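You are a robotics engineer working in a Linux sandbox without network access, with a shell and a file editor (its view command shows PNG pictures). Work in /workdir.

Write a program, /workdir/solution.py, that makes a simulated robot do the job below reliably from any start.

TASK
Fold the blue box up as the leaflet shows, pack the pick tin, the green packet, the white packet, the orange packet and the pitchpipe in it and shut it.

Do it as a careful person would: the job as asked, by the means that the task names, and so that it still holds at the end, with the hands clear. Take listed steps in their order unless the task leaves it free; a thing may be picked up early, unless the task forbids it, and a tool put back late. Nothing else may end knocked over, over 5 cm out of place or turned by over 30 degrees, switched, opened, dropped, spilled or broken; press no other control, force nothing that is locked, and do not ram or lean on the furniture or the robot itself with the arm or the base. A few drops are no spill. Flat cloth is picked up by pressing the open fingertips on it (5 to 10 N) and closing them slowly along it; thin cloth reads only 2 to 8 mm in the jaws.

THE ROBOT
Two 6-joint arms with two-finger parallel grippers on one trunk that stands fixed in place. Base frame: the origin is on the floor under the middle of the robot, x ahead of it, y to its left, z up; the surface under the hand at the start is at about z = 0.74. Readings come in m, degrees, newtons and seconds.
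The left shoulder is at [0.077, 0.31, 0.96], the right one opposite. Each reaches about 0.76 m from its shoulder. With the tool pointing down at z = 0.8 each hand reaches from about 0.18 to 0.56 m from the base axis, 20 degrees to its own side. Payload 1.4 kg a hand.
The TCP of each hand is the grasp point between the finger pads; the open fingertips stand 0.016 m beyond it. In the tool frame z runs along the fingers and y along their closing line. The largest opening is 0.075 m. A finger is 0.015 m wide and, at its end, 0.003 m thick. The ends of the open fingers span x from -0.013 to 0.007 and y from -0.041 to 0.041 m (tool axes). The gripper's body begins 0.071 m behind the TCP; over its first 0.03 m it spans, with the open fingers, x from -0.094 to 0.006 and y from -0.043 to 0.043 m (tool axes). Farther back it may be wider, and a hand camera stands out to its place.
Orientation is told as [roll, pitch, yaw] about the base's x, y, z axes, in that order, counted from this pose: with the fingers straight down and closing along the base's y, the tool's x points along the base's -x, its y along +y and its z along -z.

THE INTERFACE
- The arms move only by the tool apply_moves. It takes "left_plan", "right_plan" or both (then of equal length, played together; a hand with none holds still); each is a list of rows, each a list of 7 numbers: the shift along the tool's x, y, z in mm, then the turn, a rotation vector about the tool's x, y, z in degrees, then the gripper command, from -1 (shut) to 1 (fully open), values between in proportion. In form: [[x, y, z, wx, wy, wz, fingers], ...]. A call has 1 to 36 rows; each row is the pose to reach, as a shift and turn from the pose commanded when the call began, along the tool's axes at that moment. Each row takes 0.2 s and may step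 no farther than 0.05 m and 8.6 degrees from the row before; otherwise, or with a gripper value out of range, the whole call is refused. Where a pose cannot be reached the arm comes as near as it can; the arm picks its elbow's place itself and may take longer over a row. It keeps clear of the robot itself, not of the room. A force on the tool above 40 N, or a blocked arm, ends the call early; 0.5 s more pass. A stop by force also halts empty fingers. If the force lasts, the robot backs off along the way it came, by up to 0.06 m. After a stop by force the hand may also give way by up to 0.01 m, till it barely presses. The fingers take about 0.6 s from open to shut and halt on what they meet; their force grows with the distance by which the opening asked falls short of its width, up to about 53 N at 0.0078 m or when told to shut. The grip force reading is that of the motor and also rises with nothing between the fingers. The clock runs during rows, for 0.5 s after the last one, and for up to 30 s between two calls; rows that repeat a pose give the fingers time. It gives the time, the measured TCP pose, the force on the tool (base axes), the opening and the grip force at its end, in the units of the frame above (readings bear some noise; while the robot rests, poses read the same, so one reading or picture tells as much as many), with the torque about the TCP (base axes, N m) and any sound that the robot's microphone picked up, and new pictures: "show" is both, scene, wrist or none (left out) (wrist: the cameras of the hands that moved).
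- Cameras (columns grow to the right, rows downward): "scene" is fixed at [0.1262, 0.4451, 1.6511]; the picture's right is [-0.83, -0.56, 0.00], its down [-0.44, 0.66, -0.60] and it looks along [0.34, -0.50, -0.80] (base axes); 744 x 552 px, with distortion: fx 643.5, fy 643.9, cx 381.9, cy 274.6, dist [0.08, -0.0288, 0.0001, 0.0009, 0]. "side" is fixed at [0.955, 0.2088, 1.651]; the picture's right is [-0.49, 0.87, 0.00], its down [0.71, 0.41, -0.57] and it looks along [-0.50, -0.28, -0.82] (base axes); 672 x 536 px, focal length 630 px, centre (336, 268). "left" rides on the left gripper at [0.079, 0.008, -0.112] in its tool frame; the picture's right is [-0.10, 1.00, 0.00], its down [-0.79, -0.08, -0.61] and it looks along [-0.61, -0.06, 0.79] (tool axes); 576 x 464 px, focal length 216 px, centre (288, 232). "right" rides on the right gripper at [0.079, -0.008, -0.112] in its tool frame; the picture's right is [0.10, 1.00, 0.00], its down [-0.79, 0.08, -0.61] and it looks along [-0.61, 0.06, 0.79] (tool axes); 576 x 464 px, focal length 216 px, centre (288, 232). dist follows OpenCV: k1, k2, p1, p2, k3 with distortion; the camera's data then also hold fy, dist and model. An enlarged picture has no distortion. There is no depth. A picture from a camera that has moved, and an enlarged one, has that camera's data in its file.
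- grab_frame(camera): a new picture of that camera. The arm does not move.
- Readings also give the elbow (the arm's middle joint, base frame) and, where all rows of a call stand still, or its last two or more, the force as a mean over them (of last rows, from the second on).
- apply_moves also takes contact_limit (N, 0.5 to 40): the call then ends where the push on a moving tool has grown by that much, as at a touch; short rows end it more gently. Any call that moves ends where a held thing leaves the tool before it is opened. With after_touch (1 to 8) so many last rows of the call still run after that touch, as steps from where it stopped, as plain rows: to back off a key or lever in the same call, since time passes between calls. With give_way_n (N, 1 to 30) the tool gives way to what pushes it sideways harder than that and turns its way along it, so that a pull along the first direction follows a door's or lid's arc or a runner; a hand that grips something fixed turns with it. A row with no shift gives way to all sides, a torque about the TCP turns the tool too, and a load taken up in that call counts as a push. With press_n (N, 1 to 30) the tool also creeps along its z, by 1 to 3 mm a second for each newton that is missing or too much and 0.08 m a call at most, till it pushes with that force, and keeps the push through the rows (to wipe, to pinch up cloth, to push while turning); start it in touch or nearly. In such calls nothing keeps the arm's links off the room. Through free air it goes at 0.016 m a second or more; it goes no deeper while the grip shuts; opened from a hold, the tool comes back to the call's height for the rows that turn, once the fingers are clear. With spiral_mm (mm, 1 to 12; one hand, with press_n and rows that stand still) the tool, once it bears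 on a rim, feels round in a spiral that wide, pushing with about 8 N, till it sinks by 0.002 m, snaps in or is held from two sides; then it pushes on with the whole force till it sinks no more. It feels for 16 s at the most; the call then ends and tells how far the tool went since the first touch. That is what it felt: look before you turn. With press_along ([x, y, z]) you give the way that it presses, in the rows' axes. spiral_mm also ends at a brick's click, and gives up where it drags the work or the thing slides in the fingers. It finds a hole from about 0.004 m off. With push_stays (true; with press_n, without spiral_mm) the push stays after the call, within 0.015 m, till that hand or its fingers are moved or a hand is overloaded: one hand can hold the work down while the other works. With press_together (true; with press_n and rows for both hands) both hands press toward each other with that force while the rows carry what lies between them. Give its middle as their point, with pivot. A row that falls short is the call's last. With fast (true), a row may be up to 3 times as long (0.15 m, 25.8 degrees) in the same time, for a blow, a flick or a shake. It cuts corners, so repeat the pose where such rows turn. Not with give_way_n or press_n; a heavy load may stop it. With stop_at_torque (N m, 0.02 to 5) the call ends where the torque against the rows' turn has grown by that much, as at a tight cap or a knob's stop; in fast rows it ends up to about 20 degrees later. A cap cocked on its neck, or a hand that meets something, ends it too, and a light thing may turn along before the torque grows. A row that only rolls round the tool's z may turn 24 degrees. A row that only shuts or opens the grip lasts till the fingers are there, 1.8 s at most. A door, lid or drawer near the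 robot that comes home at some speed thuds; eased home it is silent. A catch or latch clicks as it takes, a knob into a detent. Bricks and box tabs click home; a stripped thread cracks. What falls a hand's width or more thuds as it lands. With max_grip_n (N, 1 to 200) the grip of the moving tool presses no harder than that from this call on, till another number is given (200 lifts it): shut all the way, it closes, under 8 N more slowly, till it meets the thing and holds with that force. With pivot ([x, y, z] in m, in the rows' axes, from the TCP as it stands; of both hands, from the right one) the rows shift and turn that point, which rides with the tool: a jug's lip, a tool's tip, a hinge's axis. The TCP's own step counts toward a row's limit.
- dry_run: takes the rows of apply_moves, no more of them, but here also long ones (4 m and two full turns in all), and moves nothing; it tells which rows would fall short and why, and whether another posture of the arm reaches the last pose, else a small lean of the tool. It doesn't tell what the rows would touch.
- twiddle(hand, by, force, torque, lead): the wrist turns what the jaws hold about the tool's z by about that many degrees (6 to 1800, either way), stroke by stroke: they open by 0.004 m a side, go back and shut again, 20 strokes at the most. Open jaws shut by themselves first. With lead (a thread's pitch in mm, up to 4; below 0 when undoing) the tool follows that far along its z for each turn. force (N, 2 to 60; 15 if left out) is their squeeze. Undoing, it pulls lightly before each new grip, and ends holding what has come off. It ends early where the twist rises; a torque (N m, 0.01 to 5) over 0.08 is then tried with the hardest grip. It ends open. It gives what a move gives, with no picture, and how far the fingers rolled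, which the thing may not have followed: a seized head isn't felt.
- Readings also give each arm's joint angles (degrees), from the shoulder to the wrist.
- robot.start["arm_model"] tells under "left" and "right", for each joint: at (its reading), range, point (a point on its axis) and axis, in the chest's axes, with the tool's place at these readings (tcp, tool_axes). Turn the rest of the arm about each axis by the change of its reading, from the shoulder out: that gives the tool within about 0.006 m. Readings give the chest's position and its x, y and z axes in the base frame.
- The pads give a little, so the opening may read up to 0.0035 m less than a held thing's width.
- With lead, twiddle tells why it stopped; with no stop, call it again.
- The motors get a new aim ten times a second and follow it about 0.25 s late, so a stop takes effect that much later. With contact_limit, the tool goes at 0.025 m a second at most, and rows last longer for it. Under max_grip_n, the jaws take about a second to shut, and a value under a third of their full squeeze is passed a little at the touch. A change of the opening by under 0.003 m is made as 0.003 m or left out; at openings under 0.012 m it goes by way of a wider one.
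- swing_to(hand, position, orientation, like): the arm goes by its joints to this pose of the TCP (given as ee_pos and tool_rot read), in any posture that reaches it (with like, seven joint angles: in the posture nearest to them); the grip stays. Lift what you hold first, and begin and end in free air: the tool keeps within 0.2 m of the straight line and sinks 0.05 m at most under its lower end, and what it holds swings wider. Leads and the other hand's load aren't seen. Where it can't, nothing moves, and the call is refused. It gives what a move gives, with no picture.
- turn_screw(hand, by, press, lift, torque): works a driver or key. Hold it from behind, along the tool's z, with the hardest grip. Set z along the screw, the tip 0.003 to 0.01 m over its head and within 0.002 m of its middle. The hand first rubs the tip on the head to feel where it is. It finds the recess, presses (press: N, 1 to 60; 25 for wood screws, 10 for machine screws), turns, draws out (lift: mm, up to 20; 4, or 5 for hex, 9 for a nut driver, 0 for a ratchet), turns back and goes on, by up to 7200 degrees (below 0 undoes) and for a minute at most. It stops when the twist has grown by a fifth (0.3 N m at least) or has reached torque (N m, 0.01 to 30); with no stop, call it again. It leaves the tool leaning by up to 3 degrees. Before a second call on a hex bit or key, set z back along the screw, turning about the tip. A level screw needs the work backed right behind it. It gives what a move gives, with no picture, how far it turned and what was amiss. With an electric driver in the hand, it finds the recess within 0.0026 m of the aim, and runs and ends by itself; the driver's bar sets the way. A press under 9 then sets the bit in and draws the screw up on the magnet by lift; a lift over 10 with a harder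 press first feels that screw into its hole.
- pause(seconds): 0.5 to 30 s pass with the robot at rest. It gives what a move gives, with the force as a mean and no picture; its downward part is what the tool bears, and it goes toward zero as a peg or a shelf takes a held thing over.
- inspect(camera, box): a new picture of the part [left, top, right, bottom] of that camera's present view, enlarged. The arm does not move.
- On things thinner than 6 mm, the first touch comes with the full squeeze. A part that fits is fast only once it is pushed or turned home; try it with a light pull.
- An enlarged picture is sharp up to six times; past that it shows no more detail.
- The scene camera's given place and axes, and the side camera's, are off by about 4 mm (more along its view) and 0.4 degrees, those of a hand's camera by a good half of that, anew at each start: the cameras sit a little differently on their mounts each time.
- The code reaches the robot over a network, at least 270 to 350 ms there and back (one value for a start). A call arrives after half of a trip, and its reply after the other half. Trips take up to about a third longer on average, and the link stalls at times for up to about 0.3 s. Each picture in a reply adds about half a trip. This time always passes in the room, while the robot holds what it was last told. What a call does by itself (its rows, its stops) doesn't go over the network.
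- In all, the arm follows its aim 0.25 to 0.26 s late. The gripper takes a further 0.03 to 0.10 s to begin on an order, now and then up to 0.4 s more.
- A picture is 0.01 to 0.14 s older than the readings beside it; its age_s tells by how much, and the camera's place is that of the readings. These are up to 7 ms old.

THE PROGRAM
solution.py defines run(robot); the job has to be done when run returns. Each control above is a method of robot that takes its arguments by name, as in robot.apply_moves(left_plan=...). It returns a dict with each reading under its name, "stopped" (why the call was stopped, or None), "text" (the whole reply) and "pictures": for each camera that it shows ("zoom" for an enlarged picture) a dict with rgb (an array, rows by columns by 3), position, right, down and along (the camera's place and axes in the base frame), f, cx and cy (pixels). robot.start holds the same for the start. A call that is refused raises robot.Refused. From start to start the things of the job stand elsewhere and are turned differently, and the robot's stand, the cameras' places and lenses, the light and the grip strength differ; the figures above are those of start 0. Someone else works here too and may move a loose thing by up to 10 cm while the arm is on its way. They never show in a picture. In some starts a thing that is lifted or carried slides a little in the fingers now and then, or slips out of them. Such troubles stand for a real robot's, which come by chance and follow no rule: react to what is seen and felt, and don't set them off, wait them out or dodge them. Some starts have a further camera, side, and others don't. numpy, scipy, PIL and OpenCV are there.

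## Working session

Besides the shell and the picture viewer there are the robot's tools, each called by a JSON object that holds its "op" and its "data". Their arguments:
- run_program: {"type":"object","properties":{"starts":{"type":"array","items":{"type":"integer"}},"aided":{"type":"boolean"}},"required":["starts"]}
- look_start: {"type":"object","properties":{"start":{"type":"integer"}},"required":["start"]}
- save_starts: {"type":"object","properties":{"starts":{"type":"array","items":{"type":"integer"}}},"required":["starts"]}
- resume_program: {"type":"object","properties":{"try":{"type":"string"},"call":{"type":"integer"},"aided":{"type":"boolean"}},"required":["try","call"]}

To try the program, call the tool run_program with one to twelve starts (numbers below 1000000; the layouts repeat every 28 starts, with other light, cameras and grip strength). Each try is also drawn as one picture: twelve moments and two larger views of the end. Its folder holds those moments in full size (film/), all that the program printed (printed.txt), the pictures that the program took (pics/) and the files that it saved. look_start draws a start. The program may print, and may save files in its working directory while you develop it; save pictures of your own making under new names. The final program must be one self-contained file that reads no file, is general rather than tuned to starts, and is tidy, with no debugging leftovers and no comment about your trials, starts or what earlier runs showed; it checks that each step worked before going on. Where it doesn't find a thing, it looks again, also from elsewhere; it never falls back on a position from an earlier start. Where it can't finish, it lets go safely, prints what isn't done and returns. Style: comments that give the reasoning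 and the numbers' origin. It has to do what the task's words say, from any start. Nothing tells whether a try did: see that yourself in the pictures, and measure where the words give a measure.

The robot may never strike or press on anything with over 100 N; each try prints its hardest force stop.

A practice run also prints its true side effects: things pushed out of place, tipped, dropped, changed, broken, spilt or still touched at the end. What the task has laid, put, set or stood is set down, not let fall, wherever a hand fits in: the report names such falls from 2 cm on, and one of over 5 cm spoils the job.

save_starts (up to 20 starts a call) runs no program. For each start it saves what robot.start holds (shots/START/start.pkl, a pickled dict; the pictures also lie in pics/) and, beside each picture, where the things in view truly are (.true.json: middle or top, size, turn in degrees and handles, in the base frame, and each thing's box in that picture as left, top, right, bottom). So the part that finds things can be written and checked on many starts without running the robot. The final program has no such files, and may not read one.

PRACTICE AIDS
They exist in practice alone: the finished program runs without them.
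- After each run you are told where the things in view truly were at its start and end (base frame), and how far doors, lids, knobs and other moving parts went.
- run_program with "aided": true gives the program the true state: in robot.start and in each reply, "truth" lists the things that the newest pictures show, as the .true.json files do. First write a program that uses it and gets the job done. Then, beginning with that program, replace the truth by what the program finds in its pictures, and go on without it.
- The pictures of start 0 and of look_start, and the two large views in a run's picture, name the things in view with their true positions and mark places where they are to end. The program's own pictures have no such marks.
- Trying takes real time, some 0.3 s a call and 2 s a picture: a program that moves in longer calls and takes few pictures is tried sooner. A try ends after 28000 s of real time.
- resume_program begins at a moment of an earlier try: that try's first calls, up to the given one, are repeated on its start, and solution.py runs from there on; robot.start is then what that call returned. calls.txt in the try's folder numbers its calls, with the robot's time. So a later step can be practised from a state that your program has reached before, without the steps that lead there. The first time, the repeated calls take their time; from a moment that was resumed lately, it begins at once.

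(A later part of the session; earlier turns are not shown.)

View /workdir/v/a.jpg

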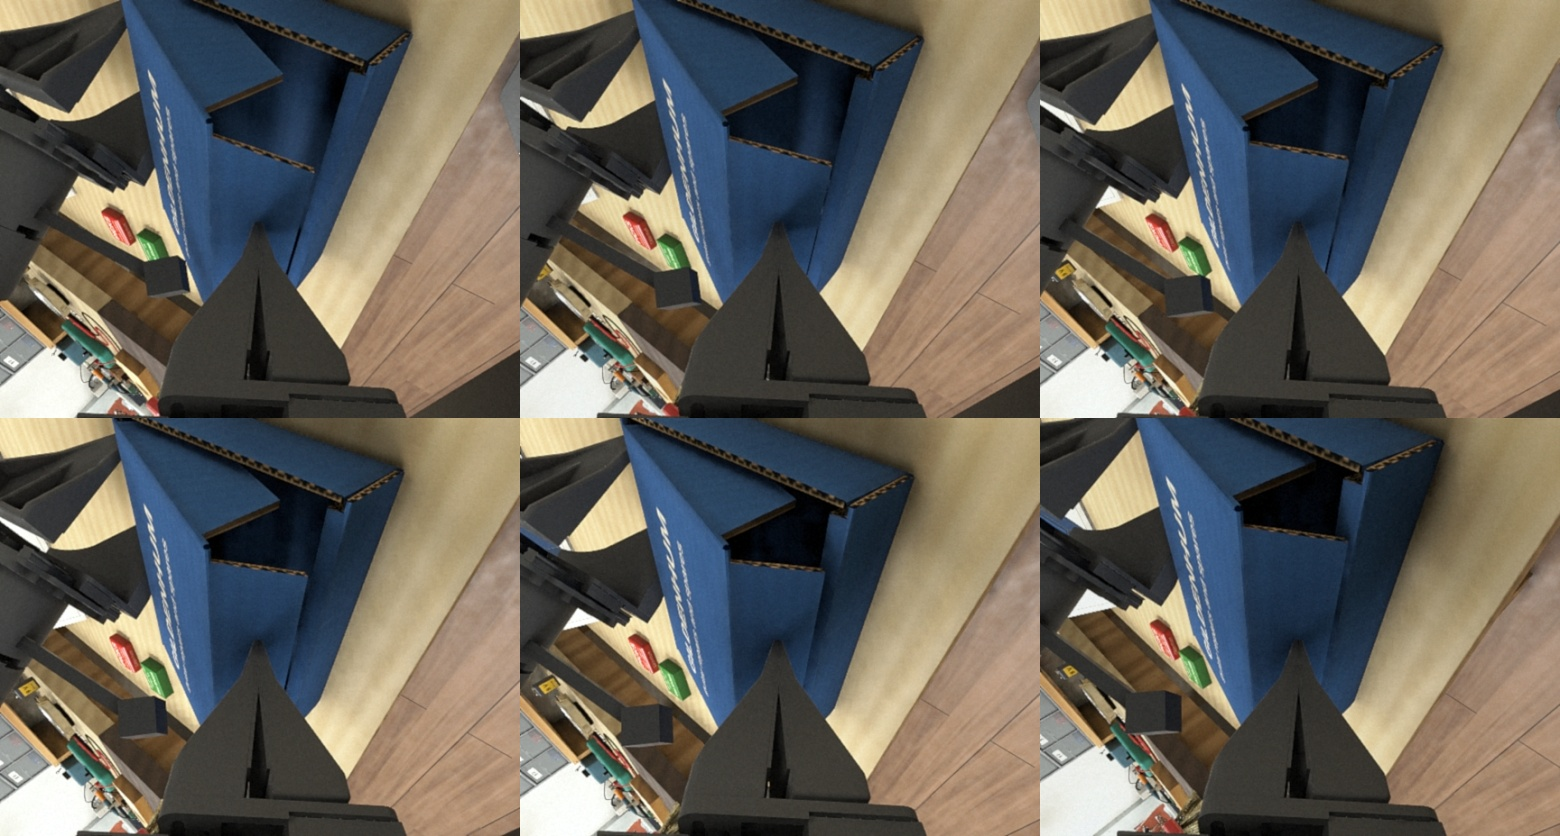

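```bash
cd /workdir && ls -la . src exp tools && wc -l src/* exp/*.py tools/*.py
```

```text
.:
total 84
drwxr-xr-x 11 agent agent  4096 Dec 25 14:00 .
drwxr-xr-x 22 root  root   4096 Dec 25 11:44 ..
drwxr-xr-x  2 agent agent  4096 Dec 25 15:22 __pycache__
-rwxr-xr-x  1 agent agent    83 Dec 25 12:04 b.sh
drwxr-xr-x  3 agent agent  4096 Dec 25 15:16 exp
-rwxr-xr-x  1 agent agent   458 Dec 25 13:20 last.sh
drwxr-xr-x  2 agent agent  4096 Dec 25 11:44 pics
drwxr-xr-x 57 agent agent  4096 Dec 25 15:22 runs
drwxr-xr-x 34 agent agent  4096 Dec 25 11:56 shots
-rw-r--r--  1 agent agent 22180 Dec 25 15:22 solution.py
drwxr-xr-x  2 agent agent  4096 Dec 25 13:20 src
drwxr-xr-x  3 agent agent  4096 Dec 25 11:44 start0
drwxr-xr-x  2 agent agent  4096 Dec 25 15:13 tools
drwxr-xr-x  2 agent agent  4096 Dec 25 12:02 v

exp:
total 116
drwxr-xr-x  3 agent agent 4096 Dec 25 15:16 .
drwxr-xr-x 11 agent agent 4096 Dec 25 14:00 ..
-rw-r--r--  1 agent agent 4043 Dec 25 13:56 dev.py
-rw-r--r--  1 agent agent 1070 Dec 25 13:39 dr.py
-rw-r--r--  1 agent agent  851 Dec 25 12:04 e1.py
-rw-r--r--  1 agent agent  670 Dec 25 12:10 e2.py
-rw-r--r--  1 agent agent 1049 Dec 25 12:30 e3.py
-rw-r--r--  1 agent agent  879 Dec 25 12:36 e4.py
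-rw-r--r--  1 agent agent  833 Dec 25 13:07 e5.py
-rw-r--r--  1 agent agent 2147 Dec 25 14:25 lib.py
-rw-r--r--  1 agent agent 5604 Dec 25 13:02 rig0.py
-rw-r--r--  1 agent agent  833 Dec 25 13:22 s1.py
-rw-r--r--  1 agent agent 1182 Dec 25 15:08 s10.py
-rw-r--r--  1 agent agent 1748 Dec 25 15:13 s11.py
-rw-r--r--  1 agent agent 1698 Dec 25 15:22 s12.py
-rw-r--r--  1 agent agent 1378 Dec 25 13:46 s2.py
-rw-r--r--  1 agent agent 1477 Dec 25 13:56 s3.py
-rw-r--r--  1 agent agent 1789 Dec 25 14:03 s4.py
-rw-r--r--  1 agent agent  596 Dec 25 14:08 s5.py
-rw-r--r--  1 agent agent 1378 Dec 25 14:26 s6.py
-rw-r--r--  1 agent agent 2630 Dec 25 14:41 s7.py
-rw-r--r--  1 agent agent  342 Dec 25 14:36 s8.py
-rw-r--r--  1 agent agent 2187 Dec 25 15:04 s9.py
drwxr-xr-x  2 agent agent 4096 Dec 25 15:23 state
-rw-r--r--  1 agent agent 1574 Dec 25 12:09 t_cal.py
-rw-r--r--  1 agent agent 1957 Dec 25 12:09 t_cal2.py
-rw-r--r--  1 agent agent 1980 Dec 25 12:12 t_cal3.py
-rw-r--r--  1 agent agent  698 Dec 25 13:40 t_dry.py

src:
total 40
drwxr-xr-x  2 agent agent 4096 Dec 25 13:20 .
drwxr-xr-x 11 agent agent 4096 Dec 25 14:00 ..
-rw-r--r--  1 agent agent 4307 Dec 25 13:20 10_geom.py
-rw-r--r--  1 agent agent 4239 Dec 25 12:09 20_box.py
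-rw-r--r--  1 agent agent 6241 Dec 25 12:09 30_vision.py
-rw-r--r--  1 agent agent 5746 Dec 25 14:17 40_hands.py

tools:
total 24
drwxr-xr-x  2 agent agent 4096 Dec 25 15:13 .
drwxr-xr-x 11 agent agent 4096 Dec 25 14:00 ..
-rw-r--r--  1 agent agent  864 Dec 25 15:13 cl.py
-rw-r--r--  1 agent agent 4718 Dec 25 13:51 fake.py
-rw-r--r--  1 agent agent 1548 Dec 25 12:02 u.py
  124 src/10_geom.py
   87 src/20_box.py
  125 src/30_vision.py
  117 src/40_hands.py
   70 exp/dev.py
   21 exp/dr.py
   19 exp/e1.py
   15 exp/e2.py
   19 exp/e3.py
   16 exp/e4.py
   17 exp/e5.py
   38 exp/lib.py
   98 exp/rig0.py
   17 exp/s1.py
   16 exp/s10.py
   23 exp/s11.py
   24 exp/s12.py
   28 exp/s2.py
   22 exp/s3.py
   28 exp/s4.py
    6 exp/s5.py
   22 exp/s6.py
   34 exp/s7.py
    7 exp/s8.py
   32 exp/s9.py
   27 exp/t_cal.py
   32 exp/t_cal2.py
   38 exp/t_cal3.py
   11 exp/t_dry.py
   14 tools/cl.py
   80 tools/fake.py
   35 tools/u.py
 1262 total
```

```bash
cd /workdir && cat src/10_geom.py src/20_box.py src/30_vision.py
```

```text
import dataclasses
import itertools
import math

import cv2
import numpy as np
from scipy.optimize import least_squares
from scipy.spatial.transform import Rotation

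MM = 1e-3
HANDS = ('left', 'right')
TOOL_DOWN = np.diag([-1.0, 1.0, -1.0])  # the tool's axes at roll = pitch = yaw = 0


# --------------------------------------------------------------------------- geometry

def rot(axis, degrees):
    """Rotation matrix about a unit axis (Rodrigues)."""
    x, y, z = axis
    k = np.array([[0, -z, y], [z, 0, -x], [-y, x, 0]], float)
    a = math.radians(degrees)
    return np.eye(3) + math.sin(a) * k + (1 - math.cos(a)) * (k @ k)


def rot_z(degrees):
    return rot((0, 0, 1), degrees)


def rot_vec(degrees):
    return cv2.Rodrigues(np.radians(np.asarray(degrees, float)))[0]


def vec_rot(matrix):
    return Rotation.from_matrix(matrix).as_rotvec(degrees=True)


def pose(position=(0, 0, 0), axes=np.eye(3)):
    t = np.eye(4)
    t[:3, :3], t[:3, 3] = axes, position
    return t


def inverse(t):
    return pose(-t[:3, :3].T @ t[:3, 3], t[:3, :3].T)


def apply(t, points):
    return np.asarray(points, float) @ t[:3, :3].T + t[:3, 3]


def turn_about(point, axis, degrees):
    r = rot(axis, degrees)
    return pose(point - r @ point, r)


def unit(v):
    v = np.asarray(v, float)
    return v / np.linalg.norm(v, axis=-1, keepdims=True)


def wrap(degrees, period=360):
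    return (degrees + period / 2) % period - period / 2


def blend(a, b, s):
    """The pose a share s of the way from a to b."""
    turn = vec_rot(a[:3, :3].T @ b[:3, :3])
    return pose(a[:3, 3] + s * (b[:3, 3] - a[:3, 3]), a[:3, :3] @ rot_vec(s * turn))


def gap(a, b):
    """Distance (m) and turn (degrees) between two poses."""
    return np.linalg.norm(a[:3, 3] - b[:3, 3]), np.linalg.norm(vec_rot(a[:3, :3].T @ b[:3, :3]))


def read_pose(reply, hand):
    axes = Rotation.from_euler('xyz', reply[hand + '_tool_rot'], degrees=True).as_matrix()
    return pose(reply[hand + '_ee_pos'], axes @ TOOL_DOWN)


class Chain:
    """One arm's kinematics, from robot.start['arm_model'] (its third joint is a dummy)."""
    USED = [0, 1, 3, 4, 5, 6]

    def __init__(self, start, hand):
        model = start['arm_model'][hand]
        chest = pose(start['chest position'], np.array(start['chest axes']).T)
        self.at = np.array(model['at'])[self.USED]
        self.low, self.high = np.array(model['range'])[self.USED].T
        self.points = apply(chest, np.array(model['point'])[self.USED])
        self.axes = unit(np.array(model['axis'])[self.USED] @ chest[:3, :3].T)
        axes = Rotation.from_matrix(np.array(model['tool_axes']).T).as_matrix()
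        self.tool = chest @ pose(model['tcp'], axes)

    def forward(self, q):
        """The tool's pose, and a point and the direction of each joint's axis."""
        t, points, axes = np.eye(4), [], []
        for point, axis, angle in zip(self.points, self.axes, q - self.at):
            points.append(apply(t, point))
            axes.append(t[:3, :3] @ axis)
            t = t @ turn_about(point, axis, angle)
        return t @ self.tool, np.array(points), np.array(axes)

    def guess(self, goal):
        """A posture near the one for this pose: the arm turned toward it, the wrist rolled."""
        toward = goal[:3, 3] - 0.2 * goal[:3, 2] - self.points[0]
        swing = math.degrees(math.atan2(toward[1], toward[0]))
        yaw = math.degrees(math.atan2(-goal[0, 1], goal[1, 1]))
        return np.array([swing, 35, 110, 25, 90, np.clip(wrap(swing - yaw), -110, 110)])

    def solve(self, goal, q, margin=2.0):
        """Joint angles for a pose by damped least squares, and whether they reach it."""
        q = np.array(q, float)
        for _ in range(40):
            t, points, axes = self.forward(q)
            turn = np.radians(vec_rot(goal[:3, :3] @ t[:3, :3].T))
            error = np.r_[goal[:3, 3] - t[:3, 3], 0.2 * turn]
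            if np.linalg.norm(error) < 1e-4:
                return q, True
            jac = np.vstack([np.cross(axes, t[:3, 3] - points).T, 0.2 * axes.T])
            step = np.degrees(np.linalg.solve(jac.T @ jac + 1e-5 * np.eye(6), jac.T @ error))
            step *= min(1.0, 25 / np.abs(step).max())
            q = np.clip(q + step, self.low + margin, self.high - margin)
        return q, False


# --------------------------------------------------------------------------- the box

# The blank in its own frame, in mm, measured in rectified close-ups: the origin is on the table
# under the floor's middle, x points to the lid, y to the left. The creases lie in the middle of
# the card's thickness. A panel is (parent, point on its crease, the crease's direction, outline);
# a positive angle lifts it off the table.
CARD = 3.0


def make_panels():
    def both_halves(half):
        return half + [(x, -y) for x, y in reversed(half)]

    panels = {
        'floor': (None, None, None, both_halves([(-71.5, 86.5), (71.5, 86.5)])),
        'front': ('floor', (-71.5, 0), (0, 1), both_halves([(-118.6, 87.5), (-71.5, 87.5)])),
        'top': ('front', (-118.6, 0), (0, 1), both_halves([(-125.3, 83.4), (-118.6, 83.4)])),
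        'inner': ('top', (-125.3, 0), (0, 1), both_halves(
            [(-170.7, 29), (-173.7, 31), (-173.7, 63), (-170.7, 65), (-170.7, 80.4), (-125.3, 83.2)])),
        'back': ('floor', (71.5, 0), (0, -1), both_halves([(71.5, 86.5), (119, 86.5)])),
        'lid': ('back', (119, 0), (0, -1), both_halves([(119, 81.8), (251.5, 81.8)])),
        'flap': ('lid', (251.5, 0), (0, -1), both_halves([(251.5, 76.5), (289.9, 65)])),
    }
    for side, s in (('left', 1), ('right', -1)):
        def mirrored(points):
            return [(x, s * y) for x, y in points][::s]

        panels[side + ' side'] = ('floor', (0, s * 86.5), (s, 0), mirrored(
            [(-69, 86.5), (-69, 133.2), (69, 133.2), (69, 86.5)]))
        panels[side + ' front ear'] = (side + ' side', (-68, 0), (0, 1), mirrored(
            [(-128.4, 89.4), (-128.4, 121), (-108.3, 131.4), (-68, 131.4), (-68, 89.4)]))
        panels[side + ' back ear'] = (side + ' side', (68, 0), (0, -1), mirrored(
            [(68, 89.4), (68, 131.4), (103, 131.4), (122.4, 121), (122.4, 89.4)]))
        panels[side + ' wing'] = ('lid', (0, s * 81.8), (s, 0), mirrored(
            [(125, 81.8), (126.8, 90.3), (131.6, 97.4), (140.2, 104.8), (151.6, 112.4),
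             (167.5, 120.3), (229.4, 120.3), (244.3, 81.8)]))
    return {name: (parent, point and np.array([*point, CARD / 2]) * MM,
                   axis and np.array([*axis, 0.0]), np.array(outline, float) * MM)
            for name, (parent, point, axis, outline) in panels.items()}


PANELS = make_panels()
SLOTS = [np.array([(-67, s * 29), (-62.8, s * 29), (-62.8, s * 66), (-67, s * 66)])[::s] * MM
         for s in (1, -1)]


def panel_poses(angles):
    """For each panel, the motion from its place in the flat blank to its folded place."""
    poses = {}
    for name, (parent, point, axis, _) in PANELS.items():
        poses[name] = np.eye(4) if parent is None else \
            poses[parent] @ turn_about(point, axis, angles.get(name, 0.0))
    return poses


def inside(outline, xy):
    """Which points lie within an outline (crossing count)."""
    a, b = outline, np.roll(outline, -1, 0)
    x, y = xy[..., 0, None], xy[..., 1, None]
    crossing = a[:, 0] + (y - a[:, 1]) * (b[:, 0] - a[:, 0]) / (b[:, 1] - a[:, 1] + 1e-12)
    return (((a[:, 1] > y) != (b[:, 1] > y)) & (x < crossing)).sum(-1) % 2 == 1


def rim_samples(spacing=0.004):
    """Points along each panel's rim: (points, outward directions, is it a cut and not a crease)."""
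    rims = {}
    for name, (*_, outline) in PANELS.items():
        points, outward = [], []
        for loop in [outline] + (SLOTS if name == 'floor' else []):
            for a, b in zip(loop, np.roll(loop, -1, 0)):
                n = int(np.linalg.norm(b - a) / spacing)
                points += [a + (b - a) * (i + 0.5) / n for i in range(n)]
                outward += [unit([a[1] - b[1], b[0] - a[0]])] * n
        points, outward = np.array(points), np.array(outward)
        beyond = points + 0.0012 * outward
        crease = np.any([inside(other[3], beyond) for key, other in PANELS.items()
                         if key != name and key != 'floor'], 0)
        if name != 'floor':
            crease |= inside(PANELS['floor'][3], beyond)
        zeros = np.zeros((len(points), 1))
        rims[name] = np.hstack([points, zeros + CARD / 2 * MM]), np.hstack([outward, zeros]), ~crease
    return rims


RIMS = rim_samples()


# --------------------------------------------------------------------------- pictures

class View:
    """A picture with its camera. `pose` has the picture's right, down and along as its axes."""

    def __init__(self, picture, name=''):
        self.name, self.rgb = name, np.asarray(picture['rgb'])
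        axes = np.array([picture['right'], picture['down'], picture['along']]).T
        self.pose = pose(picture['position'], Rotation.from_matrix(axes).as_matrix())
        self.focal = np.array([picture['f'], picture.get('fy', picture['f'])])
        # The given centre counts from the picture's corner, array indices from a pixel's middle.
        self.centre = np.array([picture['cx'], picture['cy']]) - 0.5
        self.dist = np.array(picture.get('dist', np.zeros(5)), float)
        smooth = cv2.GaussianBlur(self.rgb.astype(np.float32), (0, 0), 0.7)
        self.smooth = smooth
        self.blue = smooth[..., 2] - smooth[..., 0]
        self.tint = self.blue / (smooth.sum(2) + 20)
        grey = (np.abs(self.tint) < 0.07).astype(np.uint8)
        grey = cv2.morphologyEx(grey, cv2.MORPH_OPEN, np.ones((5, 5), np.uint8))
        self.hidden = cv2.dilate(grey, np.ones((5, 5), np.uint8)).astype(np.float32)

    def pixels(self, local):
        """Pixels of points given in the camera's own frame."""
        xy = local[..., :2] / np.maximum(local[..., 2:], 1e-3)
        if self.dist.any():
            k1, k2, p1, p2, k3 = self.dist
            x, y = xy[..., 0], xy[..., 1]
            r = np.minimum(x * x + y * y, 1.5)
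            s = 1 + r * (k1 + r * (k2 + r * k3))
            xy = np.stack([x * s + 2 * p1 * x * y + p2 * (r + 2 * x * x),
                           y * s + p1 * (r + 2 * y * y) + 2 * p2 * x * y], -1)
        return xy * self.focal + self.centre

    def project(self, points):
        return self.pixels(apply(inverse(self.pose), points))

    def rays(self, pixels):
        """Directions, in the camera's own frame, of the rays through these pixels."""
        pixels = np.asarray(pixels, float)
        xy = (pixels - self.centre) / self.focal
        ones = np.ones(xy.shape[:-1] + (1,))
        for _ in range(5 if self.dist.any() else 0):
            xy = xy + (pixels - self.pixels(np.concatenate([xy, ones], -1))) / self.focal
        return np.concatenate([xy, ones], -1)

    def on_level(self, pixels, z):
        """Where the rays through these pixels meet the level z."""
        d = self.rays(pixels) @ self.pose[:3, :3].T
        return self.pose[:3, 3] + d * ((z - self.pose[2, 3]) / d[..., 2:])

    def within(self, pixels, margin=2):
        size = np.array(self.rgb.shape[1::-1])
        return np.all((pixels > margin) & (pixels < size - 1 - margin), -1)


def sample(image, pixels):
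    """Interpolated values at an array of pixels (rows x columns x 2)."""
    pixels = np.asarray(pixels, np.float32)
    return cv2.remap(image, pixels[..., 0], pixels[..., 1], cv2.INTER_LINEAR,
                     borderMode=cv2.BORDER_REPLICATE)


def first_hit(to_camera, rays):
    """Index and depth of the panel whose face each ray meets first (-1: none)."""
    depth, index = np.full(len(rays), np.inf), np.full(len(rays), -1)
    for i, (name, t) in enumerate(to_camera.items()):
        back = inverse(t)
        eye, d = back[:3, 3], rays @ t[:3, :3]
        face = CARD * MM if eye[2] > 0 else 0.0
        along = (face - eye[2]) / (d[:, 2] + 1e-12)
        xy = eye[:2] + along[:, None] * d[:, :2]
        hit = (along > 0) & (along < depth) & inside(PANELS[name][3], xy)
        if name == 'floor':
            hit &= ~(inside(SLOTS[0], xy) | inside(SLOTS[1], xy))
        depth[hit], index[hit] = along[hit], i
    return index, depth


def visible_rims(view, to_camera):
    """The rim points at which the picture should turn from blue to something else."""
    names, points, pixels, normals, cut_width = [], [], [], [], []
    for i, (name, t) in enumerate(to_camera.items()):
        rim, outward, cut = RIMS[name]
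        eye = inverse(t)[:3, 3]
        up = np.array([0, 0, math.copysign(CARD / 2 * MM, eye[2])])
        local = apply(t, rim + up)
        at = view.pixels(local)
        along = view.pixels(apply(t, rim + up + 0.001 * np.cross(outward, [0, 0, 1]))) - at
        normal = unit(along[:, ::-1] * [1, -1] + 1e-9)
        out = ((view.pixels(apply(t, rim + up + 0.001 * outward)) - at) * normal).sum(1)
        normal *= np.sign(out)[:, None]
        width = ((view.pixels(apply(t, rim - up)) - at) * normal).sum(1)
        keep = view.within(at, 4) & (local[:, 2] > 0.03) & (np.abs(out) > 0.12)
        names.append(np.full(keep.sum(), i))
        points.append((rim + up)[keep])
        pixels.append(at[keep])
        normals.append(normal[keep])
        cut_width.append(np.where(cut, width, 0)[keep])
    names, points, pixels, normals, cut_width = map(np.concatenate, (names, points, pixels, normals, cut_width))
    own = first_hit(to_camera, view.rays(pixels - 1.2 * normals))[0] == names
    free = first_hit(to_camera, view.rays(pixels + 2.0 * normals))[0] < 0
    free &= first_hit(to_camera, view.rays(pixels + 4.0 * normals))[0] < 0
    keep = own & (free | (cut_width > 2.0))
    return names[keep], points[keep], pixels[keep], normals[keep]


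def find_rims(view, pixels, normals, reach):
    """How far along each normal the blue ends (px), and whether that was found."""
    steps = np.arange(-reach - 2, reach + 2.01, 0.5)
    line = pixels[:, None] + steps[None, :, None] * normals[:, None]
    blue, tint, hidden = (sample(image, line) for image in (view.blue, view.tint, view.hidden))
    fall = blue[:, 2:-4 - 0] - blue[:, 6:]
    fall = blue[:, 2:-6] - blue[:, 6:-2]
    before = blue[:, :-8]
    good = (tint[:, :-8] > 0.12) & (fall > 0.35 * before) & (hidden[:, 4:-4] + hidden[:, 8:] < 0.1)
    good[:, 1:-1] &= (fall[:, 1:-1] >= fall[:, :-2]) & (fall[:, 1:-1] >= fall[:, 2:])
    good[:, [0, -1]] = False
    offsets = steps[4:-4]
    best = np.argmin(np.where(good, np.abs(offsets), 1e9), 1).clip(1, len(offsets) - 2)
    rows = np.arange(len(pixels))
    a, b, c = (fall[rows, best + k] for k in (-1, 0, 1))
    fine = np.clip(0.25 * (a - c) / (a - 2 * b + c - 1e-6), -0.25, 0.25)
    return offsets[best] + fine, good[rows, best]
```

```bash
cd /workdir && cat src/40_hands.py exp/dev.py exp/lib.py exp/s12.py
```

```text
# --------------------------------------------------------------------------- the hands

TIP = pose([0, 0, 14.5 * MM])  # the fingers' ends, seen from the TCP
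OPEN = 75.0
# N m per radian, from how far each joint gave way while a hand pressed on the table.
STIFFNESS = np.array([260, 350, 200, 48, 15, 11.0])
SIGN = {'left': 1, 'right': -1}
OTHER = {'left': 'right', 'right': 'left'}


class Trouble(Exception):
    """A step did not work."""


@dataclasses.dataclass(frozen=True)
class Tip:
    """Where the fingers' ends are to be, in a frame that lies on the table (mm, degrees, N)."""
    place: tuple
    lean: tuple = (0, 0)  # how far the wrist leans toward the frame's x and y
    yaw: float = 0.0  # at 0 the fingers close along y, and the camera stands out toward -x
    width: float = 0.0
    finger: int = 0  # place is that of the pad on the tool's +y or -y side; 0: midway between them
    push: tuple = (0, 0, 0)  # on the work
    carry: np.ndarray = None  # how the frame itself is to be moved, with the hand on it

    def but(self, **changes):
        return dataclasses.replace(self, **changes)

    def shifted(self, *by):
        return self.but(place=np.add(self.place, by), push=(0, 0, 0))

    def pose(self, frame):
        nod, tilt, _ = rot_z(-self.yaw) @ [*self.lean, 0]
        axes = rot_z(self.yaw) @ rot((1, 0, 0), -tilt) @ rot((0, 1, 0), nod) @ TOOL_DOWN
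        middle = self.place - axes[:, 1] * self.finger * self.width / 2
        return (frame if self.carry is None else frame @ self.carry) @ pose(middle * MM, axes)


class Hands:
    """Moves the hands to true poses: it allows for the joints' offsets and for their softness."""

    def __init__(self, robot):
        self.robot, self.reply = robot, robot.start
        self.chain = {h: Chain(robot.start, h) for h in HANDS}
        self.offset = {h: np.zeros(6) for h in HANDS}
        self.aim = {h: read_pose(robot.start, h) for h in HANDS}
        self.opening = {h: self.width(h) for h in HANDS}

    def width(self, hand):
        return self.reply[hand + '_grip_width'] / MM

    def joints(self, hand):
        """The joint angles as read, made exact from the finer reading of the pose."""
        coarse = np.array(self.reply[hand + '_joint angles'])[Chain.USED]
        return self.chain[hand].solve(read_pose(self.reply, hand), coarse, margin=-2)[0]

    def tip(self, hand):
        return self.chain[hand].forward(self.joints(hand) + self.offset[hand])[0] @ TIP

    def posture(self, hand, tip, frame):
        """The joint readings that give this tip, or None where the arm doesn't reach it."""
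        chain = self.chain[hand]
        goal = tip.pose(frame) @ inverse(TIP)
        q, ok = chain.solve(goal, chain.guess(goal), margin=-5)
        if ok and any(tip.push):
            _, points, axes = chain.forward(q)
            arms = np.cross(axes, apply(goal @ TIP, [0, tip.finger * tip.width / 2 * MM, 0]) - points)
            q = q + np.degrees(arms @ (frame[:3, :3] @ tip.push) / STIFFNESS)
        q = q - self.offset[hand]
        return q if ok and np.all((q > chain.low + 0.5) & (q < chain.high - 0.5)) else None

    def command(self, hand, tip, frame):
        q = self.posture(hand, tip, frame)
        if q is None:
            raise Trouble(f'the {hand} hand does not reach {np.round(tip.pose(frame)[:3, 3], 3)}')
        return self.chain[hand].forward(q)[0]

    def go(self, frame, ways, step=30.0, turn=8.0, dwell=0.0, **options):
        """Lead the hands in step through their lists of tips, by at most `step` mm a row."""
        rows = {h: [] for h in ways}
        last = {h: (self.aim[h], self.opening[h]) for h in ways}
        for k in range(max(map(len, ways.values()))):
            tips = {h: way[min(k, len(way) - 1)] for h, way in ways.items()}
            goal = {h: (self.command(h, tip, frame), tip.width) for h, tip in tips.items()}
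            count = 1
            for h in ways:
                shift, angle = gap(last[h][0] @ TIP, goal[h][0] @ TIP)
                # The jaws close by some 25 mm in a row's time; 15 leaves them a reserve.
                count = max(count, shift / MM / step, angle / turn,
                            abs(max(goal[h][1], 0) - max(last[h][1], 0)) / min(step, 15))
            for share in np.arange(1, math.ceil(count) + 1) / math.ceil(count):
                for h in ways:
                    (a, wide_a), (b, wide_b) = last[h], goal[h]
                    rows[h].append((blend(a, b, share), wide_a + share * (wide_b - wide_a)))
            last = goal
        self.play({h: r + [r[-1]] * round(dwell / 0.2) for h, r in rows.items()}, **options)

    def grip(self, hand, width, force=200, dwell=0.4):
        self.play({hand: [(self.aim[hand], width)] * (1 + round(dwell / 0.2))}, max_grip_n=force)

    def play(self, rows, **options):
        for first in range(0, len(next(iter(rows.values()))), 36):
            plans = {}
            for h in rows:
                steps = [(inverse(self.aim[h]) @ t, w) for t, w in rows[h][first:first + 36]]
                plans[h + '_plan'] = [[*(t[:3, 3] / MM).tolist(), *vec_rot(t[:3, :3]).tolist(),
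                                       float(np.clip(2 * w / OPEN - 1, -1, 1))] for t, w in steps]
                self.aim[h], self.opening[h] = rows[h][first:first + 36][-1]
            self.reply = self.robot.apply_moves(**plans, **options)
            if self.reply['stopped'] or 'out of reach' in self.reply['text']:
                self.aim = {h: read_pose(self.reply, h) for h in HANDS}
                if 'left the tool' not in (self.reply['stopped'] or ''):
                    raise Trouble(self.reply['stopped'] or 'an arm fell short')
                print('   (left the tool)')
                return


# ---- dev only
np.set_printoptions(suppress=True,linewidth=200)
OFF0={'left':np.array([0.96,-0.59,1.37,-2.32,1.68,0.79]),'right':np.array([0.73,-0.56,1.09,-2.01,1.43,-0.5])}
import pickle,time,os
ABBR={'left side':'ls','right side':'rs','left front ear':'lfe','right front ear':'rfe','left back ear':'lbe','right back ear':'rbe','front wall':'front','wall top':'top','inner wall':'inner','back wall':'back','lid':'lid','left lid wing':'lw','right lid wing':'rw'}
class Counted:
    """counts calls, as calls.txt does"""
    def __init__(s,robot,n=0): s.r=robot; s.n=n; s.start=dict(robot.start); s.Refused=robot.Refused
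    def __getattr__(s,k):
        f=getattr(s.r,k)
        def g(**kw):
            r=f(**kw); s.n+=1; s.last=r
            for l in r['text'].split('\n'):
                if 'short' in l or 'sound' in l or 'heard' in l: print('   !',l[:200])
            return r
        return g
class Dev:
    def __init__(s,robot,n=0,start=0):
        st=pickle.load(open(f'/workdir/shots/{start}/start.pkl','rb')); s.st=st
        s.fake=type(robot).__name__=='Fake'; s.robot=Counted(robot,n); s.robot.start.setdefault('arm_model',st['arm_model'])
        s.hands=Hands(s.robot); s.hands.offset=OFF0; s.seen={}; s.setbox()
        if n and s.fake:
            for h in HANDS:
                t=Tip((0,SIGN[h]*110,110),(-10,SIGN[h]*10)); robot.q[h]=s.hands.posture(h,t,s.box); robot.T[h]=s.hands.aim[h]=s.hands.command(h,t,s.box)
        elif n:
            f=f'/workdir/exp/state/{n}.pkl'
            for k in range(n,n-4,-1):
                f=f'/workdir/exp/state/{k}.pkl'
                if os.path.exists(f): break
            if os.path.exists(f): s.hands.aim,s.hands.opening,s.seen,s.box=pickle.load(open(f,'rb'))
            else: print('no state')
            for h in HANDS:
                if gap(s.hands.aim[h],read_pose(s.hands.reply,h))[0]>0.03: print('resync',h); s.hands.aim[h]=read_pose(s.hands.reply,h)
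    def truth(s): return {t['name']:t for t in s.hands.reply.get('truth',[])}
    def setbox(s):
        bx=s.truth().get('blue box')
        if bx: s.box=pose([*bx['centre'][:2],0.74],rot_z(bx['yaw']+90))
    def rep(s,tag=''):
        if s.fake: return s.robot.r.report(tag)
        r=s.hands.reply; tr=s.truth(); bx=tr.get('blue box',{}); ch=''
        for k,t in tr.items():
            if 'now' in t:
                k=ABBR.get(k[9:],k[9:])
                if abs(t['now']-s.seen.get(k,0))>=1.5: ch+=f" {k}:{t['now']:.0f}"; s.seen[k]=t['now']
        o=''
        for h in HANDS:
            p=(inverse(s.box)@s.hands.tip(h))[:3,3]*1000
            if p[2]<120: o+=f" {h[0]}({p[0]:.0f},{p[1]:.0f},{p[2]:.0f})w{s.hands.width(h):.0f}F{tuple(int(round(x)) for x in s.box[:3,:3].T@r[h+'_ft_force'])}".replace(', ',',')
        c=apply(inverse(s.box),bx['centre'])*1000 if bx else [0,0,0]
        dy=wrap(bx.get('yaw',0)+90-math.degrees(math.atan2(s.box[1,0],s.box[0,0])))
        print(s.robot.n,tag,o,(f"box({c[0]:.0f},{c[1]:.0f},{c[2]:.0f}){dy:.0f}/{bx.get('tilt')}" if max(abs(c[0]),abs(c[1]),abs(dy),c[2]-2)>1.5 else ''),ch)
        s.save()
    def go(s,tag=None,step=30,turn=8,dwell=0,**ways):
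        ways={h:(w if isinstance(w,list) else [w]) for h,w in ways.items()}
        try: s.hands.go(s.box,ways,step,turn,dwell)
        except Trouble as e:
            print('TROUBLE',tag,e)
            if not s.fake: s.rep(tag); raise
        if tag is not None: s.rep(tag)
        elif not s.fake: s.save()
    def save(s): pickle.dump((s.hands.aim,s.hands.opening,s.seen,s.box),open(f'state{s.robot.n}.pkl','wb'))
    def z(s,cam,p,w):
        if s.fake: return
        pic=s.st['pictures'][cam]; d=apply(s.box,np.array(p)*MM)-pic['position']; z=d@pic['along']
        u=pic['cx']+pic['f']*(d@pic['right'])/z; v=pic['cy']+pic['f']*(d@pic['down'])/z; w=w*MM*pic['f']/z; H,W=pic['rgb'].shape[:2]
        s.robot.inspect(camera=cam,box=[max(0,int(u-w)),max(0,int(v-w*.75)),min(W,int(u+w)),min(H,int(v+w*.75))])
    def w(s,h,box=(60,20,516,360)):
        if not s.fake: s.robot.inspect(camera=h,box=list(box))
def on_panel(name,angles,a,b,off):
    return apply(panel_poses(angles)[name],np.array([a,b,-off])*MM)/MM
def hold(d,h,p=(0,50),lean=26,f=22,yaw=0,la=-5):
    s=SIGN[h]; t=Tip((p[0],s*p[1],3),(la,s*lean),-s*yaw)
    d.go(**{h:[t.shifted(0,0,20)]})
    d.go('hold',step=8,**{h:[t,t.but(push=(0,0,-f))]})
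    return t
def plift(d,h,edge,out,yaw,grip=15,p0=13,p1=22,extra=(0,0),top=(15,30),name=None,high=70):
    """edge: point on the panel's free edge; out: outward direction"""
    H=d.hands; out=np.array(out,float); finger=-int(np.sign((rot_z(yaw)[:2,1]@out)))
    def L(roll,z,f=0,w=72,cmd=None):
        p=np.array(edge)+out*(5-72+(72-w)/2)
        return Tip((*p,z),tuple(-roll*out+extra),yaw,w,finger,(0,0,-f))
    d.go(**{h:[L(0,high),L(-5,12)]})
    d.go('down',step=8,**{h:[L(-5,4),L(-5,4,p0)]})
    H.grip(h,0,grip); d.rep('shut'); w=H.width(h)
    ang=0
    if w>36:
        for ang in top:
            t=L(ang,3,p1,w); H.play({h:[(blend(H.aim[h],H.command(h,t,d.box),k/3),0) for k in(1,2,3)]+[(H.command(h,t,d.box),0)]*(10 if ang==top[-1] else 0)}); d.rep(ang)
            if H.width(h)<36: break
    H.opening[h]=w
    d.go(**{h:L(ang,10,0,w).but(width=72)},dwell=0.4)
    d.go('lifted',**{h:L(ang/2,high)})
def pinch_side(d,h,a=5,nod=-8,s=None):
    s=s or SIGN[h]; H=d.hands
    t=Tip((a,s*86.5,3),(nod,0),0,30)
    d.go(**{h:[t.shifted(0,s*2,65),t.shifted(0,0,10)]})
    t=t.but(place=(a,s*86.5,6),lean=(nod,0),width=0)
    d.go('pinch',step=8,**{h:[t.but(width=16),t.but(width=10,push=(0,0,-10)),t.but(push=(0,0,-14))]},dwell=0.4)
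    return t
FINGERS=np.array([(x,s*np.interp(d,(0,22,30,40,60),(2.5,6,7,11,20)),-d) for d in range(0,61,2) for x in np.linspace(-6-.93*d,6,2+d//6) for s in(1,-1)])
def behind(name,angles,a,b,lean,force=0,names=None,yaw=0):
    """shut fingers that touch a panel's outer face, their end at (a,b) of the flat blank"""
    T=panel_poses(angles)[name]; t=Tip(apply(T,np.array([a,b,0])*MM)/MM,lean,yaw)
    P=apply(inverse(T)@t.pose(np.eye(4)),FINGERS*MM)
    m=np.any([inside(PANELS[n][3],P[:,:2]) for n in names or [name]],0)
    return t.but(place=t.place-T[:3,2]*P[m,2].max()/MM,push=force*T[:3,2])
def hook(bk,ld,fl,r,nod,f=0,b=-35,L=-18):
    return behind('flap',{'back':bk,'lid':ld,'flap':fl},251.5+r,b,(nod,L),f,yaw=90)
TRIM={h:np.zeros(3) for h in HANDS}
def tr(d,tag,n=1,step=6,**ways):
    H=d.hands
    for k in range(n):
        d.go(tag if k==n-1 else None,step=step,**{h:[t.but(place=t.place+TRIM[h]) for t in (w if k==0 else w[-1:])] for h,w in ways.items()})
        for h,w in ways.items():
            e=(inverse(d.box)@w[-1].pose(d.box))[:3,3]-(inverse(d.box)@H.tip(h))[:3,3]
            TRIM[h]=np.clip(TRIM[h]+e/MM*0.8,-12,12)
    print('   trim',{h:TRIM[h].round(1) for h in ways})
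def run(robot):
    d=Dev(robot,176); H=d.hands; d.setbox(); d.rep('start'); r=16
    h=Tip((-68,55,51),(-33,40),-80)
    K=[hook(12,0,54,r,-24,0),hook(30,8,58,r,-24),hook(50,18,60,r,-24),hook(70,25,62,r,-24),hook(85,30,64,r,-26),hook(90,42,66,r,-30),hook(90,52,68,r,-32)]
    d.go('over',left=[Tip((60,120,130),(-15,20),-40),h.shifted(0,0,30)],right=[Tip((200,-100,110),(-24,-12),45),K[0].shifted(5,0,50)])
    d.go('held',step=8,left=[h,h.but(push=(0,0,-10))],right=[K[0].shifted(12,0,20),K[0].shifted(8,0,0)]); d.setbox()
    d.go('k6',step=15,right=K)
    d.go('left off',step=15,left=[h,h.shifted(-8,8,15),h.shifted(-10,70,35)])
    d.go('k7',step=8,right=hook(90,59,70,r,-34)); d.w('right',(140,60,440,330))
    t=Tip((84,-45,24),(-6,30),0,60)
    d.go('round',left=[Tip((0,150,90),(-15,35),-40,30),Tip((105,110,80),(-6,30),0,60),t.shifted(20,30,50),t.shifted(12,0,0)]); d.setbox()
    for k,(ld,fl,nod) in enumerate(((61,76,-34),(63,86,-36),(65,96,-38),(67,106,-40),(71,106,-42),(75,104,-44))):
        tr(d,f's{k}',1,left=[t],right=[hook(90,ld,fl,r,nod)]); d.w('right',(140,60,440,330))
```

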